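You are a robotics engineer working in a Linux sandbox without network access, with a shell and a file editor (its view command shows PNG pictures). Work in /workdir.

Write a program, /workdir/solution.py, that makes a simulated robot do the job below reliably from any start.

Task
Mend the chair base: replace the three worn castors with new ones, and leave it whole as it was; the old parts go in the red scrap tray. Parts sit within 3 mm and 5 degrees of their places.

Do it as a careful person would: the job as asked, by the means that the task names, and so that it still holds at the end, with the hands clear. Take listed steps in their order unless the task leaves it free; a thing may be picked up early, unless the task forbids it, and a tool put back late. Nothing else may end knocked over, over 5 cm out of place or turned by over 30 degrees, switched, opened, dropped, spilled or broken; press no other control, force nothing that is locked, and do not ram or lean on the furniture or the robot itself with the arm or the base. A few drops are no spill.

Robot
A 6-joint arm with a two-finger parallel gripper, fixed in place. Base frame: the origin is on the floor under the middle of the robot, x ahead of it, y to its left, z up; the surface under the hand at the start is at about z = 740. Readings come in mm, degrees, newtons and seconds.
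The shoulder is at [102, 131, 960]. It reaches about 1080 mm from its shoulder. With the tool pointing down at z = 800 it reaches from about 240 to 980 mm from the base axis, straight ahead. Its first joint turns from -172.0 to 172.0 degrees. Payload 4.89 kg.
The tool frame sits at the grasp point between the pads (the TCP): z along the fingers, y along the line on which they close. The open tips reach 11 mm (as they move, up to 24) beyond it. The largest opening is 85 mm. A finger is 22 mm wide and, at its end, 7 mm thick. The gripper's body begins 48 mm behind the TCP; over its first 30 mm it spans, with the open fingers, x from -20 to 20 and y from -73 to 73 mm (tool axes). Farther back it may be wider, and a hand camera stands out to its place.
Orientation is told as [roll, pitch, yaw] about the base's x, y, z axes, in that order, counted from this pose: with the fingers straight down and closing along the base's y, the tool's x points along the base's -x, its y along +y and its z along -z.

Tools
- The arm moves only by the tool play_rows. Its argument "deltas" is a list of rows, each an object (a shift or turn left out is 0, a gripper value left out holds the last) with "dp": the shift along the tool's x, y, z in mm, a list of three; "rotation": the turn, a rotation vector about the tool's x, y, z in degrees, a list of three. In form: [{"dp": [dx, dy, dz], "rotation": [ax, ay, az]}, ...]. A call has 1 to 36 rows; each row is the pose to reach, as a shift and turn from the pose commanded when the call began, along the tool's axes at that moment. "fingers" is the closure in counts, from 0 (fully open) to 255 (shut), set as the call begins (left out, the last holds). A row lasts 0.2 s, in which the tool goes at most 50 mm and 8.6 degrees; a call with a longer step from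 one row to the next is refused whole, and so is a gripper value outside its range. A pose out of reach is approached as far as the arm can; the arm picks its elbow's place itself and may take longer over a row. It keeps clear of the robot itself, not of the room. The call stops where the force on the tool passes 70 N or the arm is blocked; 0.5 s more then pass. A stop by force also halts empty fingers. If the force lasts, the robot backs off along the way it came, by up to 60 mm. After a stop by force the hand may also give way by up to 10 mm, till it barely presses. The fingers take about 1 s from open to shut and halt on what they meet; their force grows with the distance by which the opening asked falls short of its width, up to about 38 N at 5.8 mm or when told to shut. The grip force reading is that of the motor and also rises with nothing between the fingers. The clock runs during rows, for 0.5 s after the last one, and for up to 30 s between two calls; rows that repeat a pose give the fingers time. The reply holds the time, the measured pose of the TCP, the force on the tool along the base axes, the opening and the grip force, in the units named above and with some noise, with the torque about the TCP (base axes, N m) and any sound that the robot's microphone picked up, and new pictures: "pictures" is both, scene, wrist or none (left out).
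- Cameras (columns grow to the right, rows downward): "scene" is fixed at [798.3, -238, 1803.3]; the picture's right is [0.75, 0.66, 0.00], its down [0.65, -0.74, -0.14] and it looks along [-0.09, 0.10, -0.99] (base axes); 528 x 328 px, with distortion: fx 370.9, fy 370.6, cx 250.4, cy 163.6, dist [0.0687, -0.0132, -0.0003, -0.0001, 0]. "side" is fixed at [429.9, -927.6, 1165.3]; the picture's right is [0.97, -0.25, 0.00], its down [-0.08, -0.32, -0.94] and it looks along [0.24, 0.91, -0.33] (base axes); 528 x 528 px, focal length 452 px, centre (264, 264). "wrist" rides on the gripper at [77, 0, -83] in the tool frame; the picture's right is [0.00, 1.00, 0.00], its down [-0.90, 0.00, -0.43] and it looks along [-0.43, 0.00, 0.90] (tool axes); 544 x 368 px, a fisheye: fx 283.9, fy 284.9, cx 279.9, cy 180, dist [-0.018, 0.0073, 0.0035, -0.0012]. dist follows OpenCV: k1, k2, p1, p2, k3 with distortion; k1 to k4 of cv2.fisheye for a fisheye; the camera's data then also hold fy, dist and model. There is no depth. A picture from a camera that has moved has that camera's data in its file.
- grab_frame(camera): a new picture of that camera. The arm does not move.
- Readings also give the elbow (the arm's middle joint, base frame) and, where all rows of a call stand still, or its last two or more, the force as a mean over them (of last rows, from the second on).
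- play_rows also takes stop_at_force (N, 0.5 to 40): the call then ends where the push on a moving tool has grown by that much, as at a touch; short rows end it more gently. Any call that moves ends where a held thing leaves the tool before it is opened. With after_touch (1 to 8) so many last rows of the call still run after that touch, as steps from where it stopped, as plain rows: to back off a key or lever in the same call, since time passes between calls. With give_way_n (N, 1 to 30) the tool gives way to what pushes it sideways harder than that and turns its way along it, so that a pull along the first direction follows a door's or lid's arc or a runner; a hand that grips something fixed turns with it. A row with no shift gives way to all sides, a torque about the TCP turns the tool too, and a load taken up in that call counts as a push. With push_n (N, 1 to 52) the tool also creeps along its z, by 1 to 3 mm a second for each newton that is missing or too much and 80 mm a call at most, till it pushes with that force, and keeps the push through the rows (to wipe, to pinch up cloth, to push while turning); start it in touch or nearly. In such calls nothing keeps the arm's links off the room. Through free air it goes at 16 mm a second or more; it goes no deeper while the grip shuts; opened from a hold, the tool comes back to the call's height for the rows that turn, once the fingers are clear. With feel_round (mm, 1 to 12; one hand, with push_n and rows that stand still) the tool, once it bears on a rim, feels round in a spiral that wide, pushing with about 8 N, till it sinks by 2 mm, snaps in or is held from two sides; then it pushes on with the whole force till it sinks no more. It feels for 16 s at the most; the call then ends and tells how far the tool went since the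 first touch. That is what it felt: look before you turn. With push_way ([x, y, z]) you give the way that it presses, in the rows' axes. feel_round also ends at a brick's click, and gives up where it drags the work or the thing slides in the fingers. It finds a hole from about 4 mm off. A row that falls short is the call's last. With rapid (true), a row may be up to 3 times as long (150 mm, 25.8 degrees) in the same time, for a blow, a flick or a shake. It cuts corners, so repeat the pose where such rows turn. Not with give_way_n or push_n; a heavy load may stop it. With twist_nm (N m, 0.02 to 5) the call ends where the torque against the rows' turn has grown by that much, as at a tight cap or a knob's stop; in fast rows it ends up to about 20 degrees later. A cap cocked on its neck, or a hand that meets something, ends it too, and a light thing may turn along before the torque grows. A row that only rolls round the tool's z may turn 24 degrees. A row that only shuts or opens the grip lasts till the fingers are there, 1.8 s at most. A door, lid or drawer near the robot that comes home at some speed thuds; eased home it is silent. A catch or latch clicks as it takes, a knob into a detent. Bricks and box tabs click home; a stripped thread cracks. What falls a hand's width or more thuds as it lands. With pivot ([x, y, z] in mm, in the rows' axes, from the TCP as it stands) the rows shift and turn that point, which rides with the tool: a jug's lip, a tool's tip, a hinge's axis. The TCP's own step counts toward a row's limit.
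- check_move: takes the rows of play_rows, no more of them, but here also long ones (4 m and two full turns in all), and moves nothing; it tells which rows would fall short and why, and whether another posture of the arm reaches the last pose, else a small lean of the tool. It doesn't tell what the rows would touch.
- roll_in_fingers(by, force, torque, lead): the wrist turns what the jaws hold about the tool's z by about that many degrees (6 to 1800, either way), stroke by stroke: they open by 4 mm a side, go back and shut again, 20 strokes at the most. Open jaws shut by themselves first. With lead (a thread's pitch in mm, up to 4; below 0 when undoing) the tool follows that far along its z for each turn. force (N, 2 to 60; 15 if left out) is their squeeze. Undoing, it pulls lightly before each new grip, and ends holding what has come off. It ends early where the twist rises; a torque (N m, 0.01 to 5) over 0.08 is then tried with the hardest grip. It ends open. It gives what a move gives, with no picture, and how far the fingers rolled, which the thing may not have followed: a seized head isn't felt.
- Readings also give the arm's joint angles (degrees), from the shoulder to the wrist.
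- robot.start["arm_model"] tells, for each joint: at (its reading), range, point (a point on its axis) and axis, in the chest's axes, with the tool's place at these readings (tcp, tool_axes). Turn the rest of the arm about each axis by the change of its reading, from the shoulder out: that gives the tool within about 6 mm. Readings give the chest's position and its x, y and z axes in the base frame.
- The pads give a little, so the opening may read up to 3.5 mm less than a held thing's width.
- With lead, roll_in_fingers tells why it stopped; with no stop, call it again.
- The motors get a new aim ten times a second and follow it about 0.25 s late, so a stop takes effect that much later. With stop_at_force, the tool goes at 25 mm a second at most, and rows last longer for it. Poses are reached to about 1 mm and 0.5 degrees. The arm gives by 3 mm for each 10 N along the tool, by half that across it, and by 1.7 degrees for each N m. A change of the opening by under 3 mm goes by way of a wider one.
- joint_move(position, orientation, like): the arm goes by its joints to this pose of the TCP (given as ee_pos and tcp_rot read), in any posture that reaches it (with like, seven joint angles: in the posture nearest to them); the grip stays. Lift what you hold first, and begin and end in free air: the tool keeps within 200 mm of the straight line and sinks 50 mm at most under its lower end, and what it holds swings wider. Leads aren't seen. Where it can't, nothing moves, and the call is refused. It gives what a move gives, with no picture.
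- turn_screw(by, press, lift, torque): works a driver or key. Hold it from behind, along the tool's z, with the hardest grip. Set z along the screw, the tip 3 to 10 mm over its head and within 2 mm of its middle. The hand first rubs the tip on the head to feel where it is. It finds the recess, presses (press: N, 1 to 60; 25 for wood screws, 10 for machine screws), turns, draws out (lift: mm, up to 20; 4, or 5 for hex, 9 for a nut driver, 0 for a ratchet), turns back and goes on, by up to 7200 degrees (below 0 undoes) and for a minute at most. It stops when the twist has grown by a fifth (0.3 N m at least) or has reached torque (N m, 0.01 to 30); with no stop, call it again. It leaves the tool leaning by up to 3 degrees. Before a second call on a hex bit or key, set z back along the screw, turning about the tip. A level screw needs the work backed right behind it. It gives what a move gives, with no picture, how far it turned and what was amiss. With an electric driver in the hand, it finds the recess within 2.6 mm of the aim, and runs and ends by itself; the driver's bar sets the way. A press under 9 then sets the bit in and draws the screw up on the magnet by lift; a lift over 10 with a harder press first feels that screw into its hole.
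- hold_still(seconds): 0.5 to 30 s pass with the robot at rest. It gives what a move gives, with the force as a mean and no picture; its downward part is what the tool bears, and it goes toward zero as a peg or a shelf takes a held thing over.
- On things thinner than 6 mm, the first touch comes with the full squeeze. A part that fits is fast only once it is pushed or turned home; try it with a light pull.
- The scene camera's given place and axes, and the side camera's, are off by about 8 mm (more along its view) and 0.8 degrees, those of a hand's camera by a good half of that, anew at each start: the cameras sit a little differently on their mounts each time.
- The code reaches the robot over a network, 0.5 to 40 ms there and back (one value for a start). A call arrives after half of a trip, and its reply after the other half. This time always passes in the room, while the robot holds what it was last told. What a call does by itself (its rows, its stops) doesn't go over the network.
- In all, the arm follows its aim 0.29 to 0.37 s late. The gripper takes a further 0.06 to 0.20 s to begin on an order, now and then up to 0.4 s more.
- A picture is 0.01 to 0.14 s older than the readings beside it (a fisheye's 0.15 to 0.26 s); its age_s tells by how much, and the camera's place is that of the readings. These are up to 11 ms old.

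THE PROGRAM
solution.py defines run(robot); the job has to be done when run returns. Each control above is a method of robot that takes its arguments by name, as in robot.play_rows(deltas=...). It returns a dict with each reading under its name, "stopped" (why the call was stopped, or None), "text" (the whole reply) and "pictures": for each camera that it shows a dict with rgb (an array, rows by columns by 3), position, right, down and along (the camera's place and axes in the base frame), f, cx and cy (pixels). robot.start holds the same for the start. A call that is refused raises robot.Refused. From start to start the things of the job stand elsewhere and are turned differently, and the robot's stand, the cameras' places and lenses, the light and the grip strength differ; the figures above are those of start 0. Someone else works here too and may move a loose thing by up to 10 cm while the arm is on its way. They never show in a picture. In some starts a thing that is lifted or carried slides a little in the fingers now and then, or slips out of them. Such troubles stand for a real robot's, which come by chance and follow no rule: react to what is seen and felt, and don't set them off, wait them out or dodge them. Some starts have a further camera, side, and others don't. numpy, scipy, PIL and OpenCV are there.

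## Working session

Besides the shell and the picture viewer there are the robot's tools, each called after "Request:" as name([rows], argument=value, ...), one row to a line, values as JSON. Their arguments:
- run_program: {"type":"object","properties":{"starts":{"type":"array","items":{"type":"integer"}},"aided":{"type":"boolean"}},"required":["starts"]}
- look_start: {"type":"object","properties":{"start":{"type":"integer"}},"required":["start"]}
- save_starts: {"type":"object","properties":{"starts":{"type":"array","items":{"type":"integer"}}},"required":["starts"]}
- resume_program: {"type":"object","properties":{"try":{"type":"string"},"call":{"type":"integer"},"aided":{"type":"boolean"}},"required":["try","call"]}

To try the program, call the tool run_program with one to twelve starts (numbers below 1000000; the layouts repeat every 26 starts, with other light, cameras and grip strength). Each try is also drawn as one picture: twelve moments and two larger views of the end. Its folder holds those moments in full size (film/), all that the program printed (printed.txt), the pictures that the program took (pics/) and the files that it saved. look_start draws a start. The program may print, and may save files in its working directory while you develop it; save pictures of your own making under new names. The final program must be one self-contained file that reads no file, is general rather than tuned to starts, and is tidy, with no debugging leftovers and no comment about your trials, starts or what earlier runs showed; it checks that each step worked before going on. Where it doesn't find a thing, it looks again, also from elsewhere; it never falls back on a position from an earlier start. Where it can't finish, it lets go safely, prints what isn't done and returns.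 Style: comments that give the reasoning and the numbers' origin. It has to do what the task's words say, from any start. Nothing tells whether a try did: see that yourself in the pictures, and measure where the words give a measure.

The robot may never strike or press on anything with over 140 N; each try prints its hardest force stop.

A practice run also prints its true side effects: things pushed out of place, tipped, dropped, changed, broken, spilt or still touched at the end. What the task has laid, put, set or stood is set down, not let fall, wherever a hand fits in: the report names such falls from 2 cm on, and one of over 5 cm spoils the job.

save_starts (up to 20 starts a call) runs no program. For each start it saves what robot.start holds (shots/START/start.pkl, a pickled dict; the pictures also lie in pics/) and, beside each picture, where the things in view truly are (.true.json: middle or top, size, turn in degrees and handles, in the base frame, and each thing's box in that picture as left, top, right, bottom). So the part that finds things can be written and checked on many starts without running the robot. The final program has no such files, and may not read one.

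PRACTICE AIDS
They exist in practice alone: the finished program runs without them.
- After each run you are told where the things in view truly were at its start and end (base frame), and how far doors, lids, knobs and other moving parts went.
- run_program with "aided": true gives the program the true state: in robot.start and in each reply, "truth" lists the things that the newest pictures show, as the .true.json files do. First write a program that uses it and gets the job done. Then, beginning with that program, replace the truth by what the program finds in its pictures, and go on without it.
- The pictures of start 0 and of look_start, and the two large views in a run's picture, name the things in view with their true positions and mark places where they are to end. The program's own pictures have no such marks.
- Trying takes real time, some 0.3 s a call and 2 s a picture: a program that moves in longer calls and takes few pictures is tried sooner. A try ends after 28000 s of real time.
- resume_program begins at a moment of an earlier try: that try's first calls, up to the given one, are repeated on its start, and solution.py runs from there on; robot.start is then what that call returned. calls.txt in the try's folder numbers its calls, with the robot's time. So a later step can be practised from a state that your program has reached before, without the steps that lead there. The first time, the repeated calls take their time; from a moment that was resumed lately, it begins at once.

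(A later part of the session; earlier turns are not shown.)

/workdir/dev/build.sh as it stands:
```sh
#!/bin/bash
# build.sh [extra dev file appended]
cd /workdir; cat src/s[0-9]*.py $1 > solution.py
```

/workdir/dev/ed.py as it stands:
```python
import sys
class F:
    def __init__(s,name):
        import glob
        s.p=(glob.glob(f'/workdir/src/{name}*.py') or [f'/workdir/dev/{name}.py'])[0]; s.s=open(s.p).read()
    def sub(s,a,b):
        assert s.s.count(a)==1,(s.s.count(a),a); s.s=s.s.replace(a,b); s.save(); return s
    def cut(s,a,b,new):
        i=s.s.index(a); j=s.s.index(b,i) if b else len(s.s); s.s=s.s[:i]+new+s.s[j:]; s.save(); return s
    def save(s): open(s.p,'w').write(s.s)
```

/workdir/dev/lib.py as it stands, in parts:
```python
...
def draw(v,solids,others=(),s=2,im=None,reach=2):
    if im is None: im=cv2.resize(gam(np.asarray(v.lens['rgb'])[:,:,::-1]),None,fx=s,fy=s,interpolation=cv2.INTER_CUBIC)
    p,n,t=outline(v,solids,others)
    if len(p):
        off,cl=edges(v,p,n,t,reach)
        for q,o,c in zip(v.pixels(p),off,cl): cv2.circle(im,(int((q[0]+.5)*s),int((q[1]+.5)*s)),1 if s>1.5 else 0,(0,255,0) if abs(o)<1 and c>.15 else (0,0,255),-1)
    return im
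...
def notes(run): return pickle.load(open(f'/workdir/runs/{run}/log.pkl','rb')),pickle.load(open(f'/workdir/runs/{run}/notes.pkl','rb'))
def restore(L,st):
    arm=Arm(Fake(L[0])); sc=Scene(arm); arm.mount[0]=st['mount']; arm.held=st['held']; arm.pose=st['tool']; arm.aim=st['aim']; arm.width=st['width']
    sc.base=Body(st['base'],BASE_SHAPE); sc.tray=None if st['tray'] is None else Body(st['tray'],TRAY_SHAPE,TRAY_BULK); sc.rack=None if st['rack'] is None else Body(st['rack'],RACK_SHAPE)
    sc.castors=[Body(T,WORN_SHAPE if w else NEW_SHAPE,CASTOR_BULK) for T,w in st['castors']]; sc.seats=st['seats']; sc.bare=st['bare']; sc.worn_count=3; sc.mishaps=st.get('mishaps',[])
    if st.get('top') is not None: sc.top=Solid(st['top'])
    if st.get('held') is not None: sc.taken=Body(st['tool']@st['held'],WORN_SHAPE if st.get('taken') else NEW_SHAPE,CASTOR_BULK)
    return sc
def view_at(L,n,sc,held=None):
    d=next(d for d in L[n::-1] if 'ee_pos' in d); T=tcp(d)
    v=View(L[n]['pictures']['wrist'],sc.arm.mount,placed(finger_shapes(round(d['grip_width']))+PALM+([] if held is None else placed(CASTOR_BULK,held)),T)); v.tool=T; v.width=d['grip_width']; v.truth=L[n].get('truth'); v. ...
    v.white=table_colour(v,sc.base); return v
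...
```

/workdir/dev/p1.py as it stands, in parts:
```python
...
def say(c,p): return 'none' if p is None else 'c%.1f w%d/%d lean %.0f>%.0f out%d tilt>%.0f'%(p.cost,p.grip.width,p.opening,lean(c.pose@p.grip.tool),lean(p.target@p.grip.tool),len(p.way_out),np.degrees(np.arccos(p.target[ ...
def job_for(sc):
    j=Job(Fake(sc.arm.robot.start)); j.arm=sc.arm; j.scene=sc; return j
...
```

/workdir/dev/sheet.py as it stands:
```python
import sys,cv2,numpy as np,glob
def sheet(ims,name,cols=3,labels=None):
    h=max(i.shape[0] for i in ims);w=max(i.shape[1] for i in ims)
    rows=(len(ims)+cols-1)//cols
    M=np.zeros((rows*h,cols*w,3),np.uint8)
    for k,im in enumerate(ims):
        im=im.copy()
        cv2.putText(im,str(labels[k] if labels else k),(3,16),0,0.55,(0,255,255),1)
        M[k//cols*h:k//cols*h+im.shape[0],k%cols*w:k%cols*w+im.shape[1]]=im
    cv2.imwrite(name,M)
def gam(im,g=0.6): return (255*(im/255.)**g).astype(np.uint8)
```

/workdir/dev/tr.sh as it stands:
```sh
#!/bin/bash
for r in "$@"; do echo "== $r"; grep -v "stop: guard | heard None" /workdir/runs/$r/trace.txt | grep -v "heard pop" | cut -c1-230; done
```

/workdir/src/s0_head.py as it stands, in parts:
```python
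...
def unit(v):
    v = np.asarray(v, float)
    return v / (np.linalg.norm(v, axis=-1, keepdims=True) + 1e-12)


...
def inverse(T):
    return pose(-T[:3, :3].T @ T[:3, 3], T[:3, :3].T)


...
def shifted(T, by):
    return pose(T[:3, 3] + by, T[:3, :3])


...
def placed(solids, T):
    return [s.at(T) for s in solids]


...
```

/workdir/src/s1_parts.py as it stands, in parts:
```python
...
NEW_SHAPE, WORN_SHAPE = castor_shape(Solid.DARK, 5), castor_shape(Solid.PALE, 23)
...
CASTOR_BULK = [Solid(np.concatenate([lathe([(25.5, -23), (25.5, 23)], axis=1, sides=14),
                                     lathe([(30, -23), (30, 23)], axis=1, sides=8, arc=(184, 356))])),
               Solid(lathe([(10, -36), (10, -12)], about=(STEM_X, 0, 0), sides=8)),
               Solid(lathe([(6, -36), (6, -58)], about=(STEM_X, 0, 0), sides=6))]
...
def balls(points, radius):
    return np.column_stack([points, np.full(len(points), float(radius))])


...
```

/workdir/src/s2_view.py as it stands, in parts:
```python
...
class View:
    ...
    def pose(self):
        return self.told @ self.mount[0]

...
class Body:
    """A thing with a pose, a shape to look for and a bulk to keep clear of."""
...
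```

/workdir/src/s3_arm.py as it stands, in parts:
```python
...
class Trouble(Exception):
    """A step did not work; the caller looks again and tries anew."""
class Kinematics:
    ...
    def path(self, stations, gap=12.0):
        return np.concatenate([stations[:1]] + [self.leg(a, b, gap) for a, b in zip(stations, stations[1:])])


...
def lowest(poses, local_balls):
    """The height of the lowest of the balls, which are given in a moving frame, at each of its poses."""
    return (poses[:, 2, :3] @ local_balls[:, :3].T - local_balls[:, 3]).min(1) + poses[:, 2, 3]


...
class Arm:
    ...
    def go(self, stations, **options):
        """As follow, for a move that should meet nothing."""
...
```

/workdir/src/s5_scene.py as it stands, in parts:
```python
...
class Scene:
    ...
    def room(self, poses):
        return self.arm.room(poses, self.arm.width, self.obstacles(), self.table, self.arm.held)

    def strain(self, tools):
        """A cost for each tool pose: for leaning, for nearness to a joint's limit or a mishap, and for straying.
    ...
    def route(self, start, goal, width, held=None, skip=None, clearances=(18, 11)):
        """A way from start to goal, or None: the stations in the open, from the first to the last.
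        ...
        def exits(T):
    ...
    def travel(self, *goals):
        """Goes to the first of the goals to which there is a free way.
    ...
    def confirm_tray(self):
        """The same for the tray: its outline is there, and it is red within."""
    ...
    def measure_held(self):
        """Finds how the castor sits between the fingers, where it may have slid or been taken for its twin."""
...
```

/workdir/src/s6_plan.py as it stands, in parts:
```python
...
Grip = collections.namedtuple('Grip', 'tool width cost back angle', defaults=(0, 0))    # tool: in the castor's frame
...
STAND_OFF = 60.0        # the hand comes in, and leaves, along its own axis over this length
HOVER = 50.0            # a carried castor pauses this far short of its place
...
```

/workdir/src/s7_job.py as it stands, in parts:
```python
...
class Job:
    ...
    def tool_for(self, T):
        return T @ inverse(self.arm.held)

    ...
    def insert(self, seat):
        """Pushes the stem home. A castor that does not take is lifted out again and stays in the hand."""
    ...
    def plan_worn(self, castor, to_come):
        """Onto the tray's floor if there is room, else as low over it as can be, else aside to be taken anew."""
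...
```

```bash
cd /workdir; export OMP_NUM_THREADS=1 OPENBLAS_NUM_THREADS=1; dev/tr.sh 018_start74 | head -24; cat dev/p2.py dev/p1.py
```

```text
== 018_start74
[20 321s] stock: base [ 605.2 -185.7  740.4] mount [ 4.3 -3.1 -1.1] tray [585.4  34.3 740.4] top [ 297.6 -598.8] [939.2 428.9] rack [ 399.5 -409.5  740.4] bare 476
[20 321s]     new [ 486.9 -310.3  763.1] yaw 162.6 tilt 41.5 lean -0.0
[20 321s]     new [ 693.8 -323.3  773.5] yaw 77.1 tilt 117.8 lean -0.0
[20 321s]     new [ 617.5 -459.1  762.9] yaw -73.8 tilt 41.9 lean 0.6
[20 321s]     seated ['N0.3/0.0', 'W0.6/0.1', 'W0.4/0.0', 'W0.4/0.0', 'N0.5/0.0']
[20 442s] plan [531.2  61.  880.2] c1.6 r0.4 g0.3 w46/66 lean 20>22 out1 tilt>42
[27 482s] taken worn c1.6 g0.3 w 45.9 lean 20
[34 509s] in hand: shift [ 1.  -1.   1.3] turn [ 0.1 -6.9 -0. ] tip [-4.6 -1.1 -3.5] [487.7   7.4 813.6] yaw -15.5 tilt 49.2 lean -0.0 | true d=[ 1.7 -1.6  1.6] yaw -15.0 tilt 42
[34 635s] plan [475.3  10.9 824.7] none
[34 636s] take_stock TROUBLE there is no free way
[34 636s] take_stock TROUBLE there is no free way
[34 637s] take_stock TROUBLE there is no free way
[34 638s] take_stock TROUBLE there is no free way
[34 639s] take_stock TROUBLE there is no free way
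[34 640s] take_stock TROUBLE there is no free way
[34 641s] take_stock TROUBLE there is no free way
[34 642s] take_stock TROUBLE there is no free way
[34 643s] take_stock TROUBLE there is no free way
[34 644s] take_stock TROUBLE there is no free way
[34 645s] take_stock TROUBLE there is no free way
[34 646s] take_stock TROUBLE there is no free way
[34 648s] take_stock TROUBLE there is no free way
[34 649s] take_stock TROUBLE there is no free way
from p1 import *
run=sys.argv[1]; L,N=notes(run); calls=list(map(int,sys.argv[2:]))
for st in N:
    if st['name'] in('plan_new',) and (not calls or st['call'] in calls):
        sc=restore(L,st); j=job_for(sc)
        if st['held'] is not None: continue
        c=min(sc.castors,key=lambda c:np.linalg.norm(c.place-st['args'][0][:3,3]))
        for k in range(4):
            t0=time.time(); p=j.plan_new(c)
            print(st['call'],k,c.place.round(),say(c,p),p and 'r%.1f g%.1f'%(p.risk,p.grip.cost),'%.1fs'%(time.time()-t0),flush=True)
            if not p or p.target[2,2]>.99: break
            c.pose=p.target; j.laid.append(p.target[2,:3])
from lib import *
import glob
def truth_scene(i,sign=1):
    T={}
    for f in glob.glob(f'/workdir/shots/{i}/pics/*.true.json'):
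        for t in json.load(open(f))['things']:
            if 'centre' in t: T[(t['name'],tuple(t['centre']))]=t
    arm=Arm(Fake(shot(i))); sc=Scene(arm)
    seated=[t for t in T.values() if t['name'] in('castor','worn castor') and t['centre'][2]>840]
    hub=np.mean([t['centre'] for t in seated],0)+18*heading(seated[0]['yaw']); hub[2]=740
    d=np.array(seated[0]['centre'])+18*heading(seated[0]['yaw'])-hub
    sc.base=Body(pose(hub,turn(bearing(d)*Z)),BASE_SHAPE)
    for t in seated: sc.castors.append(Body(pose(np.array(t['centre'])+17.5*Z,turn(t['yaw']*Z)),WORN_SHAPE if 'worn' in t['name'] else NEW_SHAPE,CASTOR_BULK))
    sc.seats=[c.pose for c in sc.castors]
    for t in T.values():
        if t['name']=='red scrap tray': sc.tray=Body(pose((*t['centre'][:2],740),turn(t['yaw']*Z)),TRAY_SHAPE,TRAY_BULK)
        if t['name']=='castor rack': sc.rack=Body(pose((*t['centre'][:2],740),turn((t['yaw']+90)*Z)),RACK_SHAPE)
        if t['name']=='castor' and t['centre'][2]<840:
            if t['tilt']==90: R=lying(0,t['yaw'],90*sign)
            elif t['tilt']==43: R=lying(40.8,t['yaw']+sign*13.4,16*sign); R=turn((t['yaw']-bearing(R[:,0]))*Z)@R
            else: R=lying(t['tilt'],t['yaw']+(180 if t['tilt']>90 else 0))
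            sc.castors.append(Body(pose(np.array(t['centre'])+16.5*R[:,2]+.7*Z,R),NEW_SHAPE,CASTOR_BULK))
    v=View(shot(i)['pictures']['scene']); v.white=table_colour(v,sc.base); hid=sc.base.solids(); gr=plane(hub,660,6,740); top=Solid(box([-350,350],[-500,500],[-900,900])).at(pose(hub))
    if sc.tray is None: sc.tray=find_block([v],gr,top,hid,is_red,TRAY,TRAY_SHAPE,TRAY_BULK)
    if sc.rack is None: sc.rack=find_block([v],gr,top,hid,is_wood,RACK,RACK_SHAPE,None)
    g=plane((0,0),420,24,0).reshape(-1,3); g=g[(abs(g[:,1])<220)&(g[:,0]<350)]
    sc.bare=apply(pose(hub,turn(seated[0]['yaw']*Z)),g)
    sc.top=Solid(box([-295,328],[-410,610],[-900,900])).at(pose(hub,turn((seated[0]['yaw']+90)*Z)))
    return sc
def lean(T): return np.degrees(np.arccos(-T[2,2]))
def say(c,p): return 'none' if p is None else 'c%.1f w%d/%d lean %.0f>%.0f out%d tilt>%.0f'%(p.cost,p.grip.width,p.opening,lean(c.pose@p.grip.tool),lean(p.target@p.grip.tool),len(p.way_out),np.degrees(np.arccos(p.target[2,2])))
def job_for(sc):
    j=Job(Fake(sc.arm.robot.start)); j.arm=sc.arm; j.scene=sc; return j
if __name__=='__main__':
  for i in map(int,sys.argv[2:]):
    sc=truth_scene(i,int(sys.argv[1])); j=job_for(sc); t0=time.time()
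    sc.castors=[c for c in sc.castors if not c.worn]; print(i)
    for step in range(9):
        loose=[c for c in sc.castors if not c.worn and sc.seat_of(c) is None]
        if not loose: break
        t0=time.time(); c=j.most_urgent(loose); p=j.plan_new(c)
        if not p: print('    STUCK',[(np.degrees(np.arccos(c.pose[2,2])).round(),c.place.round()) for c in loose]); break
        if p.cost>1.2 or p.target[2,2]<.99: print('    tilt %3.0f r %3.0f:'%(np.degrees(np.arccos(c.pose[2,2])),np.linalg.norm((c.place-sc.base.place)[:2])),say(c,p),'g%.1f'%p.grip.cost,'%.1fs'%(time.time()-t0),flush=True)
        c.pose=p.target; j.laid=[] if p.target[2,2]>.99 else j.laid+[p.target[2,:3]]
```

```bash
cd /workdir; dev/tr.sh 018_start69 | grep -v -E "seated|stock|stays" | sed -n 18,75p | cut -c1-200
```

```text
[94 765s] let go [682.2  62.5 766.8] yaw -164.6 tilt 42.4 lean -0.0
[100 778s] measured 2 [681.9  62.2 766.8] yaw -164.4 tilt 42.6 lean -0.2 | true d=[-0.1  0.2  0.8] yaw -165.0 tilt 42
[100 779s] plan [ 767.3 -351.9  770.4] c0.6 r0.3 g0.1 w46/66 lean 32>40 out1 tilt>0
[100 780s] plan [ 659.8 -329.8  775. ] c0.4 r0.3 g0.1 w46/66 lean 26>20 out1 tilt>0
[100 789s] plan [ 583.  -388.9  765.2] c4.4 r0.8 g0.7 w46/66 lean 23>69 out3 tilt>71
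[104 805s] measured 2 [ 649.  -335.2  762.6] yaw 176.6 tilt 43.1 lean 16.0 | true d=[ 0.  -0.2  0.6] yaw 177.0 tilt 43
[104 806s] plan [ 659.3 -329.8  775. ] c0.4 r0.3 g0.1 w46/66 lean 26>20 out1 tilt>0
[108 814s] confirmed [ 649.1 -335.3  762.6] yaw 176.9 tilt 42.8 lean 15.7 | true d=[ 0.1 -0.3  0.6] yaw 177.0 tilt 43
[113 825s] taken new c0.4 g0.1 w 45.9 lean 26
[116 838s] DEV DROP at [727.7  22.8 898. ]
[143 1105s]     new [ 766.4 -335.8  765.1] yaw 94.3 tilt 72.0 lean -0.4
[143 1105s]     new [ 589.3 -402.3  774. ] yaw 114.9 tilt 117.8 lean 0.3
[143 1105s]     worn [633.3 113.4 767.3] yaw -120.3 tilt 41.9 lean 0.5
[143 1105s]     new [698.5 -50.1 763.3] yaw -6.3 tilt 88.0 lean -87.0
[143 1105s]     worn [769.   17.1 767.5] yaw -84.7 tilt 42.6 lean 14.7
[143 1105s]     worn [677.2  70.6 767.9] yaw -174.9 tilt 43.4 lean 16.2
[143 1106s] plan [ 767.3 -351.9  770.3] c0.6 r0.3 g0.1 w46/66 lean 32>40 out1 tilt>0
[143 1114s] plan [ 583.1 -388.6  766.1] c4.3 r0.8 g0.7 w46/66 lean 22>69 out3 tilt>71
[143 1125s] plan [700.3 -33.2 763.9] none
[151 1196s] measured 4 [697.7 -51.  763.5] yaw -5.5 tilt 89.0 lean -88.8 | true d=[ 0.7 -0.   0.5] yaw -6.0 tilt 90
[151 1205s] plan [699.3 -34.1 763.8] none
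[161 1274s]     new [ 766.7 -336.   764.8] yaw 94.6 tilt 71.7 lean -0.6
[161 1274s]     new [ 589.4 -402.3  773.9] yaw 114.4 tilt 118.2 lean 0.0
[161 1274s]     worn [633.3 114.8 765.7] yaw -120.6 tilt 36.9 lean -1.1
[161 1274s]     new [698.3 -50.3 763.2] yaw -5.8 tilt 87.2 lean -85.8
[161 1274s]     worn [768.6  16.9 767.4] yaw -84.1 tilt 41.9 lean 13.5
[161 1274s]     worn [677.4  71.  767.2] yaw -173.7 tilt 41.2 lean 15.8
[161 1274s] plan [ 767.5 -352.1  770.1] c0.6 r0.3 g0.1 w46/66 lean 32>40 out1 tilt>0
[161 1285s] plan [ 583.2 -388.7  765.8] c4.3 r0.8 g0.7 w46/66 lean 22>69 out3 tilt>71
[165 1306s] measured 2 [ 766.1 -336.1  764.3] yaw 90.5 tilt 70.6 lean 0.8 | true d=[ 0.1 -0.1  0.3] yaw 93.0 tilt 71
[165 1307s] plan [ 766.9 -352.1  769.9] c0.6 r0.3 g0.1 w46/66 lean 31>40 out1 tilt>0
[169 1315s] confirmed [ 766.  -335.9  764.4] yaw 90.6 tilt 70.3 lean 0.8 | true d=[0.  0.1 0.4] yaw 93.0 tilt 71
[174 1325s] taken new c0.6 g0.1 w 45.8 lean 31
[176 1340s] in hand: shift [-1.3 -0.6 -0.6] turn [0.  1.7 0.3] tip [-0.3 -0.4 -2.1] [581.2 111.  914.2] yaw -90.0 tilt 1.6 lean -0.1 | true d=[ 0.2 -1.   0.2] yaw -89.0 tilt 0
[181 1359s]    stop: None | heard snap at [580.5, 105.8, 883.3] F [-1.4, -0.2, 12.7] w 45.8
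[189 1371s] let go [581.  110.9 862.3] yaw -89.8 tilt 0.3 lean 0.1
[193 1382s] measured 2 [ 589.1 -402.6  773. ] yaw 113.2 tilt 117.4 lean -0.3 | true d=[ 1.1 -0.6 -0. ] yaw 114.0 tilt 117
[193 1389s] plan [ 583.  -388.8  765.2] c4.3 r0.8 g0.7 w46/66 lean 23>69 out3 tilt>71
[197 1400s] confirmed [ 588.9 -402.5  773.1] yaw 113.0 tilt 117.2 lean -0.4 | true d=[ 0.9 -0.5  0.1] yaw 114.0 tilt 117
[202 1413s] taken new c4.3 g0.7 w 46.3 lean 22
[206 1434s] in hand: shift [ 1.4 -0.2  0.3] turn [-0.2 -0.8  0. ] tip [ 2.2 -0.5 -0. ] [451.6  36.2 815.7] yaw 89.6 tilt 72.0 lean 0.1 | true d=[0.6 0.2 1.7] yaw 89.0 tilt 71
[211 1451s] let go [451.9  37.1 765.5] yaw 90.1 tilt 71.2 lean -0.1
[216 1461s] measured 2 [452.2  36.6 764.6] yaw 90.8 tilt 70.9 lean -0.2 | true d=[0.2 0.6 0.6] yaw 90.0 tilt 71
[216 1462s] plan [452.2  20.5 770.2] c0.6 r0.3 g0.1 w46/66 lean 31>40 out1 tilt>0
[220 1471s] confirmed [452.4  36.6 764.7] yaw 90.3 tilt 70.4 lean -0.1 | true d=[0.4 0.6 0.7] yaw 90.0 tilt 71
[225 1485s] taken new c0.6 g0.1 w 46.0 lean 31
[226 1488s]    stop: stopped in row 9: the held thing left the tool; the commanded pose is now the measured one | heard None at [470.7, -35.0, 896.9] F [0.6, -0.4, -0.3] w 0.2
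[226 1488s] deliver TROUBLE a castor slipped out of the fingers
[236 1528s]     worn [633.5 114.9 766.7] yaw -119.4 tilt 38.1 lean -1.0
[236 1528s]     new [698.5 -49.8 762.2] yaw -5.7 tilt 86.6 lean -85.2
[236 1528s]     worn [768.7  17.  767. ] yaw -83.6 tilt 42.4 lean 13.2
[236 1528s]     worn [677.2  71.3 767. ] yaw -174.5 tilt 42.1 lean 16.0
[236 1528s]     new [452.6  36.7 764.3] yaw 91.4 tilt 71.8 lean -0.3
[240 1544s] measured 2 [452.9  36.4 765.1] yaw 91.7 tilt 71.7 lean -0.4 | true d=[ 0.9 -0.6  1.1] yaw 90.0 tilt 71
[240 1545s] plan [453.   20.2 770.5] c0.6 r0.3 g0.1 w46/66 lean 32>40 out1 tilt>0
[244 1554s] confirmed [452.9  36.7 764.9] yaw 91.5 tilt 71.3 lean -0.4 | true d=[ 0.9 -0.3  0.9] yaw 90.0 tilt 71
[249 1567s] taken new c0.6 g0.1 w 46.0 lean 32
[251 1580s] in hand: shift [-0.1  0.2  0.2] turn [ 0.1  1.  -0.4] tip [ 0.4 -0.2 -0.7] [ 581.4 -344.8  913.4] yaw -90.1 tilt 0.7 lean 0.1 | true d=[ 0.4 -0.8  0.4] yaw -91.0 tilt 1
```

```bash
cd /workdir; for r in runs/01[5678]_*; do n=$(grep -c "TROUBLE a castor slipped" $r/trace.txt); t=$(grep -c TROUBLE $r/trace.txt); echo -n "$(basename $r):$n/$t "; done; echo; grep -h "held thing left" runs/01[5678]_*/trace.txt | sed 's/stopped in.*heard//' | cut -c1-120
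```

```text
015_start1:1/1 015_start10:0/11 015_start11:0/0 015_start12:1/13 015_start4:2/2 015_start6:0/3 015_start7:0/0 015_start9:0/1 016_start10:0/2 016_start15:0/0 016_start16:1/1 016_start17:0/0 016_start18:0/0 016_start19:0/0 016_start20:1/1 016_start21:0/0 016_start22:1/1 016_start23:0/2 016_start24:3/3 016_start25:0/0 017_start52:0/4 017_start53:0/1 017_start54:0/0 017_start55:0/0 017_start56:1/1 017_start57:0/2 017_start58:0/0 017_start59:0/0 017_start60:0/0 017_start61:0/0 017_start63:0/1 017_start76:0/0 018_start64:0/14 018_start65:0/1 018_start66:0/0 018_start67:0/1 018_start68:0/0 018_start69:1/9 018_start70:0/0 018_start71:0/0 018_start72:0/0 018_start73:1/1 018_start74:0/14 018_start82:0/0 
[137 621s]    stop:  None at [601.6, -364.5, 889.5] F [0.0, -0.9, -0.1] w 0.0
[258 1310s]    stop:  None at [677.8, -3.8, 994.3] F [0.0, 0.9, 0.7] w 0.1
[53 339s]    stop:  thud at [535.4, -80.6, 923.3] F [0.2, 0.1, -0.9] w 0.1
[180 804s]    stop:  thud, thud, thud at [559.3, -528.2, 898.8] F [0.3, 0.5, 1.1] w 0.0
[133 805s]    stop:  thud, thud at [525.3, -328.3, 979.8] F [-0.6, 0.1, 0.2] w 0.0
[190 995s]    stop:  None at [721.7, 89.6, 839.5] F [0.4, -0.4, -0.4] w 0.0
[31 332s]    stop:  None at [587.6, 65.6, 925.0] F [0.5, 1.1, 0.8] w 0.3
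[149 838s]    stop:  None at [620.6, 258.5, 847.4] F [0.6, 0.4, 0.7] w 0.0
[323 1472s]    stop:  None at [555.1, 211.4, 818.6] F [0.1, 0.4, 0.3] w 0.0
[909 3459s]    stop:  None at [554.4, 213.6, 819.0] F [-0.7, -0.6, 0.8] w 0.2
[142 887s]    stop:  None at [551.4, -553.7, 862.1] F [0.2, 1.1, -0.4] w 0.3
[226 1488s]    stop:  None at [470.7, -35.0, 896.9] F [0.6, -0.4, -0.3] w 0.2
[156 1128s]    stop:  thud at [349.6, -436.0, 961.7] F [0.0, 0.4, -0.4] w 0.0
```

```bash
cd /workdir; export OMP_NUM_THREADS=1 OPENBLAS_NUM_THREADS=1; cat > dev/e1.py <<'E'
from lib import *
L,N=notes('018_start74')
st=[s for s in N if s['name']=='measure_held'][0]; sc=restore(L,st['after']); arm=sc.arm
print(sc.room([arm.aim]))
for way in (Z,-arm.aim[:3,2],unit(Z-arm.aim[:3,2])):
    print(sc.room([shifted(arm.aim,f*way) for f in range(8,100,8)]).round(1))
sc.arm.held=st['held']; print(sc.room([arm.aim]))
for way in (Z,-arm.aim[:3,2],unit(Z-arm.aim[:3,2])):
    print(sc.room([shifted(arm.aim,f*way) for f in range(8,100,8)]).round(1))
v=view_at(L,st['after']['call'],sc)
T=st['after']['tool']
a=draw(v,placed(WORN_SHAPE,T@st['held']),s=2); b=draw(v,placed(WORN_SHAPE,T@st['after']['held']),s=2)
cv2.imwrite('/workdir/pics/e1.png',np.vstack([a,b]))
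E
python3 dev/e1.py
```

```text
[4.33]
[ 0.2  0.2  0.2  1.1  6.2 13.2 19.3 20.9 27.7 30.  30.  30. ]
[ 2.8  5.4  8.  10.6 13.2 16.1 19.6 26.6 27.5 30.  30.  30. ]
[ 1.5  2.8  4.2  5.5  7.9 14.2 19.5 23.7 28.7 30.  30.  30. ]
[6.84]
[ 2.1  1.6  1.6  1.6  4.   8.6 16.6 21.6 25.2 29.6 30.  30. ]
[ 4.2  6.8  9.4 12.  14.6 17.2 19.8 23.1 27.7 29.5 30.  30. ]
[ 2.9  4.2  5.6  6.9  8.2 10.6 17.7 22.6 23.9 30.  30.  30. ]
```

View /workdir/pics/e1.png

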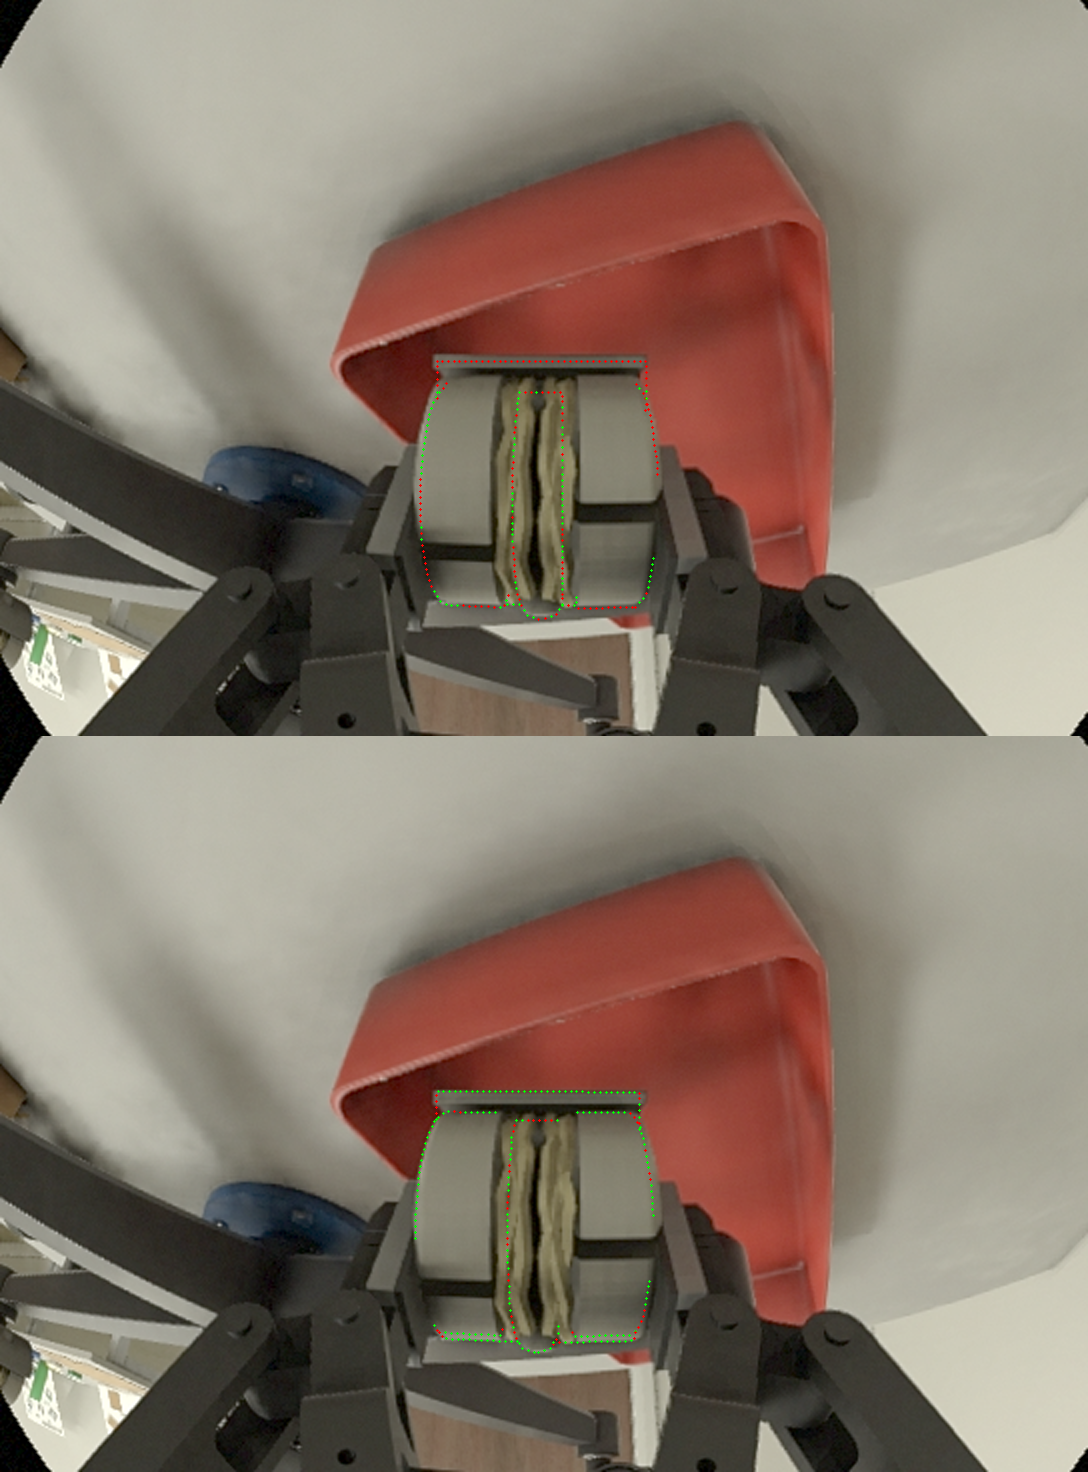

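```bash
cd /workdir; export OMP_NUM_THREADS=1 OPENBLAS_NUM_THREADS=1; cat > /tmp/e.py <<'E'
import sys; sys.path.insert(0,'/workdir/dev')
from ed import F
F('s3').sub("""        # A nearly straight elbow and a nearly aligned wrist are singular, so both are kept away.
        self.limits[2, 0], self.limits[4] = 14, (14, 166)
""","""        # A nearly straight elbow and a nearly aligned wrist are singular, so both are kept away.
        # With the wrist bent to 146 degrees the hand can meet the forearm; 3 are always kept in hand.
        self.limits[2, 0], self.limits[4] = 14, (14, 148)
""")
f=F('s5')
f.sub("def exits(T):","def exits(T, slack=0):")
f.sub("""            for way in (Z, -T[:3, 2], unit(Z - T[:3, 2])):
""","""            for way in [Z, -T[:3, 2], unit(Z - T[:3, 2]), *unit(Z + self.chance.normal(0, 1, (4 * slack, 3)))]:
""")
f.sub("> min(gap - 1.5, 4)]","> min(gap - 1.5, 4) - slack]")
f.sub("""            return [T for _, T in sorted(found""","""            if T is self.arm.aim and slack < 8 and all(score < 12 for score, _ in found):
                # The arm has to get out of wherever it is, if need be by feel past what seems too close.
                return exits(T, slack + 2)
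            return [T for _, T in sorted(found""")
f.cut("            if way[0] is not arm.aim:","        raise Trouble('there is no free way')","""            path = arm.kinematics.path(way)
            last = max(np.flatnonzero(lowest(path, arm.balls(arm.width, arm.held)) > self.table + 90), default=0)
            with self.blaming(goal):
                if way[0] is not arm.aim:
                    arm.go(way[:1], speed=25, guard=10)
                if last > 0:
                    arm.go(path[1:last + 1], speed=200 if arm.held is None else 140)
                if last < len(path) - 1 or way[-1] is not goal:
                    arm.go([*path[last + 1:], goal], speed=25, guard=10)
            return
""")
f.sub("""    def effort(self, tools):""","""    @contextlib.contextmanager
    def blaming(self, tool):
        \"\"\"Counts a move that fails against a tool pose, so that another one is chosen in the end.\"\"\"
        try:
            yield
        except Trouble as trouble:
            if not isinstance(trouble, Slip):
                self.mishaps.append(tool)
            raise

    def effort(self, tools):""")
F('s3').sub("""

class Kinematics:""","""

class Slip(Trouble):
    \"\"\"The castor has left the hand.\"\"\"


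class Kinematics:""").sub("raise Trouble('a castor slipped","raise Slip('a castor slipped")
f=F('s7')
f.sub("""        scene.travel(tool @ pose(-STAND_OFF * Z))
""","""        with scene.blaming(tool):
            scene.travel(tool @ pose(-STAND_OFF * Z))
""")
f.cut("        if to_tray:\n            scene.travel(*","        scene.measure_held()\n        gaps","""
        def approach(*poses):
            with scene.blaming(self.tool_for(target)):
                scene.travel(*map(self.tool_for, poses))

        if to_tray:
            approach(*(shifted(hover, far * way_in) for far in (50, 25, 0)))
            scene.confirm_tray()
        approach(hover)
""")
f.sub("""        hover = shifted(target, HOVER * ways[0])
        scene.travel(self.tool_for(hover))
""","""        approach(shifted(target, HOVER * ways[0]))
""")
f.sub("""        if gaps[0] < 1 or np.isinf(scene.strain(self.tool_for(target)[None])[0]):
""","""        if gaps[0] < 1 or np.isinf(scene.strain(self.tool_for(target)[None])[0]):
            scene.mishaps.append(self.tool_for(target))
""")
E
python3 /tmp/e.py; cat > dev/e2.py <<'E'
from p1 import *
L,N=notes('018_start74')
st=[s for s in N if s['name']=='measure_held'][0]; sc=restore(L,st['after']); arm=sc.arm; sc.taken=Body(arm.pose@arm.held,WORN_SHAPE,CASTOR_BULK)
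t=time.time(); w=sc.route(arm.aim,shifted(arm.aim,200*Z-100*X),arm.width,arm.held); print(time.time()-t,[T[:3,3] for T in w])
j=job_for(sc); j.grip=Grip(inverse(arm.held),46,.3); p=j.plan_worn(sc.taken,2); print(say(sc.taken,p),time.time()-t)
E
python3 dev/e2.py; (python3 dev/p1.py 1 $(seq 0 12) > /tmp/pa.txt 2>&1 & python3 dev/p1.py 1 $(seq 13 25) > /tmp/pb.txt 2>&1; wait); cat /tmp/pa.txt /tmp/pb.txt | tr '\n' ' ' | sed 's/   */ /g' | fold -w 220
```

```text
0 tilt 42 r 165: c3.1 w54/74 lean 19>19 out1 tilt>42 g1.2 4.4s 1 tilt 90 r 411: c1.6 w60/80 lean 40>50 out1 tilt>0 g0.7 12.8s tilt 146 r 105: c5.1 w11/31 lean 41>34 out1 tilt>71 g1.6 4.9s 2 tilt 42 r 151: c2.8 w46/55 lea
n 52>10 out1 tilt>0 g0.7 13.4s tilt 146 r 287: c5.5 w46/66 lean 6>23 out1 tilt>117 g0.7 4.1s tilt 117 r 330: c1.4 w46/66 lean 57>60 out1 tilt>0 g0.1 0.4s 3 tilt 71 r 142: c2.9 w46/66 lean 19>48 out1 tilt>42 g0.7 2.5s 4 5
 tilt 117 r 298: c3.2 w46/55 lean 7>39 out3 tilt>71 g0.1 16.7s tilt 146 r 273: c3.0 w46/66 lean 26>49 out1 tilt>71 g0.1 12.1s tilt 146 r 364: c2.9 w46/66 lean 16>59 out1 tilt>71 g0.1 2.6s 6 tilt 146 r 378: c2.9 w46/66 le
an 16>59 out1 tilt>71 g0.1 12.1s tilt 90 r 172: c4.8 w54/74 lean 15>15 out3 tilt>90 g1.2 4.7s tilt 90 r 190: c1.6 w60/80 lean 40>50 out1 tilt>0 g0.7 1.7s 7 STUCK [(np.float64(146.0), array([337., 293., 765.])), (np.float
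64(117.0), array([786., 191., 766.])), (np.float64(43.0), array([438., 390., 775.]))] 8 tilt 117 r 139: c3.6 w11/31 lean 12>34 out3 tilt>71 g1.6 16.1s tilt 146 r 318: c5.7 w46/66 lean 4>33 out1 tilt>117 g0.7 4.0s tilt 11
7 r 257: c2.0 w46/66 lean 27>48 out1 tilt>42 g0.1 4.5s 9 tilt 90 r 283: c1.9 w60/69 lean 30>60 out1 tilt>0 g0.6 28.9s tilt 90 r 308: c4.3 w60/80 lean 0>0 out1 tilt>90 g0.6 19.9s tilt 90 r 190: c1.6 w60/80 lean 30>60 out1
 tilt>0 g0.7 10.7s tilt 117 r 214: c5.9 w11/31 lean 45>45 out3 tilt>117 g1.6 4.5s tilt 117 r 259: c1.4 w46/66 lean 57>60 out1 tilt>0 g0.1 0.7s 10 STUCK [(np.float64(146.0), array([627., -81., 765.])), (np.float64(42.0), 
array([ 678., -223., 775.])), (np.float64(90.0), array([ 589., -311., 764.]))] 11 STUCK [(np.float64(117.0), array([ 697., -295., 766.])), (np.float64(42.0), array([ 895., -365., 775.])), (np.float64(18.0), array([ 460.,
 -441., 800.]))] 12 tilt 90 r 327: c3.5 w54/74 lean 45>46 out1 tilt>42 g1.2 5.5s 13 tilt 146 r 118: c6.0 w11/20 lean 41>34 out3 tilt>71 g1.6 4.8s 14 tilt 71 r 273: c1.6 w46/66 lean 9>38 out2 tilt>42 g0.1 15.5s tilt 117 r
 148: c4.3 w11/20 lean 27>19 out3 tilt>71 g1.2 4.0s 15 tilt 146 r 362: c2.6 w46/66 lean 26>49 out1 tilt>71 g0.1 2.9s 16 tilt 117 r 99: c3.9 w11/31 lean 12>34 out1 tilt>71 g1.6 3.6s 17 tilt 117 r 264: c5.3 w11/31 lean 43>
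56 out3 tilt>71 g1.6 2.9s 18 tilt 146 r 261: c2.5 w46/66 lean 26>49 out1 tilt>71 g0.1 4.0s 19 tilt 146 r 298: c2.4 w46/66 lean 36>68 out1 tilt>42 g0.1 15.4s tilt 43 r 158: c2.6 w54/74 lean 17>32 out1 tilt>42 g1.2 3.0s 20
 tilt 90 r 297: c3.8 w54/74 lean 30>61 out1 tilt>42 g1.2 15.4s tilt 71 r 398: c5.1 w46/66 lean 9>38 out1 tilt>42 g0.7 4.0s 21 tilt 42 r 159: c3.0 w54/74 lean 32>32 out1 tilt>42 g1.2 6.0s 22 tilt 117 r 153: c3.6 w11/31 le
an 27>19 out3 tilt>71 g1.2 4.2s 23 tilt 43 r 148: c2.6 w54/74 lean 17>32 out1 tilt>42 g1.2 22.6s tilt 117 r 253: c3.6 w11/31 lean 12>34 out3 tilt>71 g1.6 16.5s tilt 90 r 197: c4.8 w54/74 lean 15>15 out3 tilt>90 g1.0 4.9s
 tilt 90 r 255: c2.1 w60/80 lean 30>60 out1 tilt>0 g0.7 4.9s 24 tilt 146 r 273: c3.5 w46/66 lean 26>49 out1 tilt>71 g0.1 18.0s tilt 90 r 388: c6.9 w60/80 lean 0>0 out1 tilt>90 g0.6 4.8s tilt 90 r 353: c4.2 w54/74 lean 30
>60 out1 tilt>42 g1.2 4.1s 25 tilt 146 r 205: c2.8 w46/66 lean 56>48 out1 tilt>42 g0.1 13.7s tilt 117 r 95: c4.4 w11/20 lean 31>24 out1 tilt>71 g1.6 4.8s Traceback (most recent call last):
  File "/workdir/dev/e2.py", line 4, in <module>
    t=time.time(); w=sc.route(arm.aim,shifted(arm.aim,200*Z-100*X),arm.width,arm.held); print(time.time()-t,[T[:3,3] for T in w])
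                                                                                                                              ^
TypeError: 'NoneType' object is not iterable
```

```bash
cd /workdir; export OMP_NUM_THREADS=1 OPENBLAS_NUM_THREADS=1; cat > dev/e2.py <<'E'
from p1 import *
L,N=notes('018_start74')
st=[s for s in N if s['name']=='measure_held'][0]; sc=restore(L,st['after']); arm=sc.arm; sc.taken=Body(arm.pose@arm.held,WORN_SHAPE,CASTOR_BULK)
for g in (shifted(arm.aim,200*Z-100*X),shifted(arm.aim,200*Z)):
    t=time.time(); w=sc.route(arm.aim,g,arm.width,arm.held); print(sc.room([g]),time.time()-t,w and [T[:3,3] for T in w])
j=job_for(sc); j.grip=Grip(inverse(arm.held),46,.3); p=j.plan_worn(sc.taken,2); print(say(sc.taken,p),time.time()-t)
E
python3 dev/e2.py; dev/build.sh dev/wrap.py
```

```text
[-30.] 0.07327580451965332 None
[30.] 0.15282225608825684 [array([448.05,   2.2 , 857.14]), array([ 471.14,   13.58, 1038.14])]
Traceback (most recent call last):
  File "/workdir/dev/e2.py", line 6, in <module>
    j=job_for(sc); j.grip=Grip(inverse(arm.held),46,.3); p=j.plan_worn(sc.taken,2); print(say(sc.taken,p),time.time()-t)
                                                                                          ~~~^^^^^^^^^^^^
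  File "/workdir/dev/p1.py", line 31, in say
    def say(c,p): return 'none' if p is None else 'c%.1f w%d/%d lean %.0f>%.0f out%d tilt>%.0f'%(p.cost,p.grip.width,p.opening,lean(c.pose@p.grip.tool),lean(p.target@p.grip.tool),len(p.way_out),np.degrees(np.arccos(p.target[2,2])))
                                                  ~~~~~~~~~~~~~~~~~~~~~~~~~~~~~~~~~~~~~~~~~~~~~^~~~~~~~~~~~~~~~~~~~~~~~~~~~~~~~~~~~~~~~~~~~~~~~~~~~~~~~~~~~~~~~~~~~~~~~~~~~~~~~~~~~~~~~~~~~~~~~~~~~~~~~~~~~~~~~~~~~~~~~~~~~~~~~~~~~~~~~
TypeError: %d format: a real number is required, not NoneType
```

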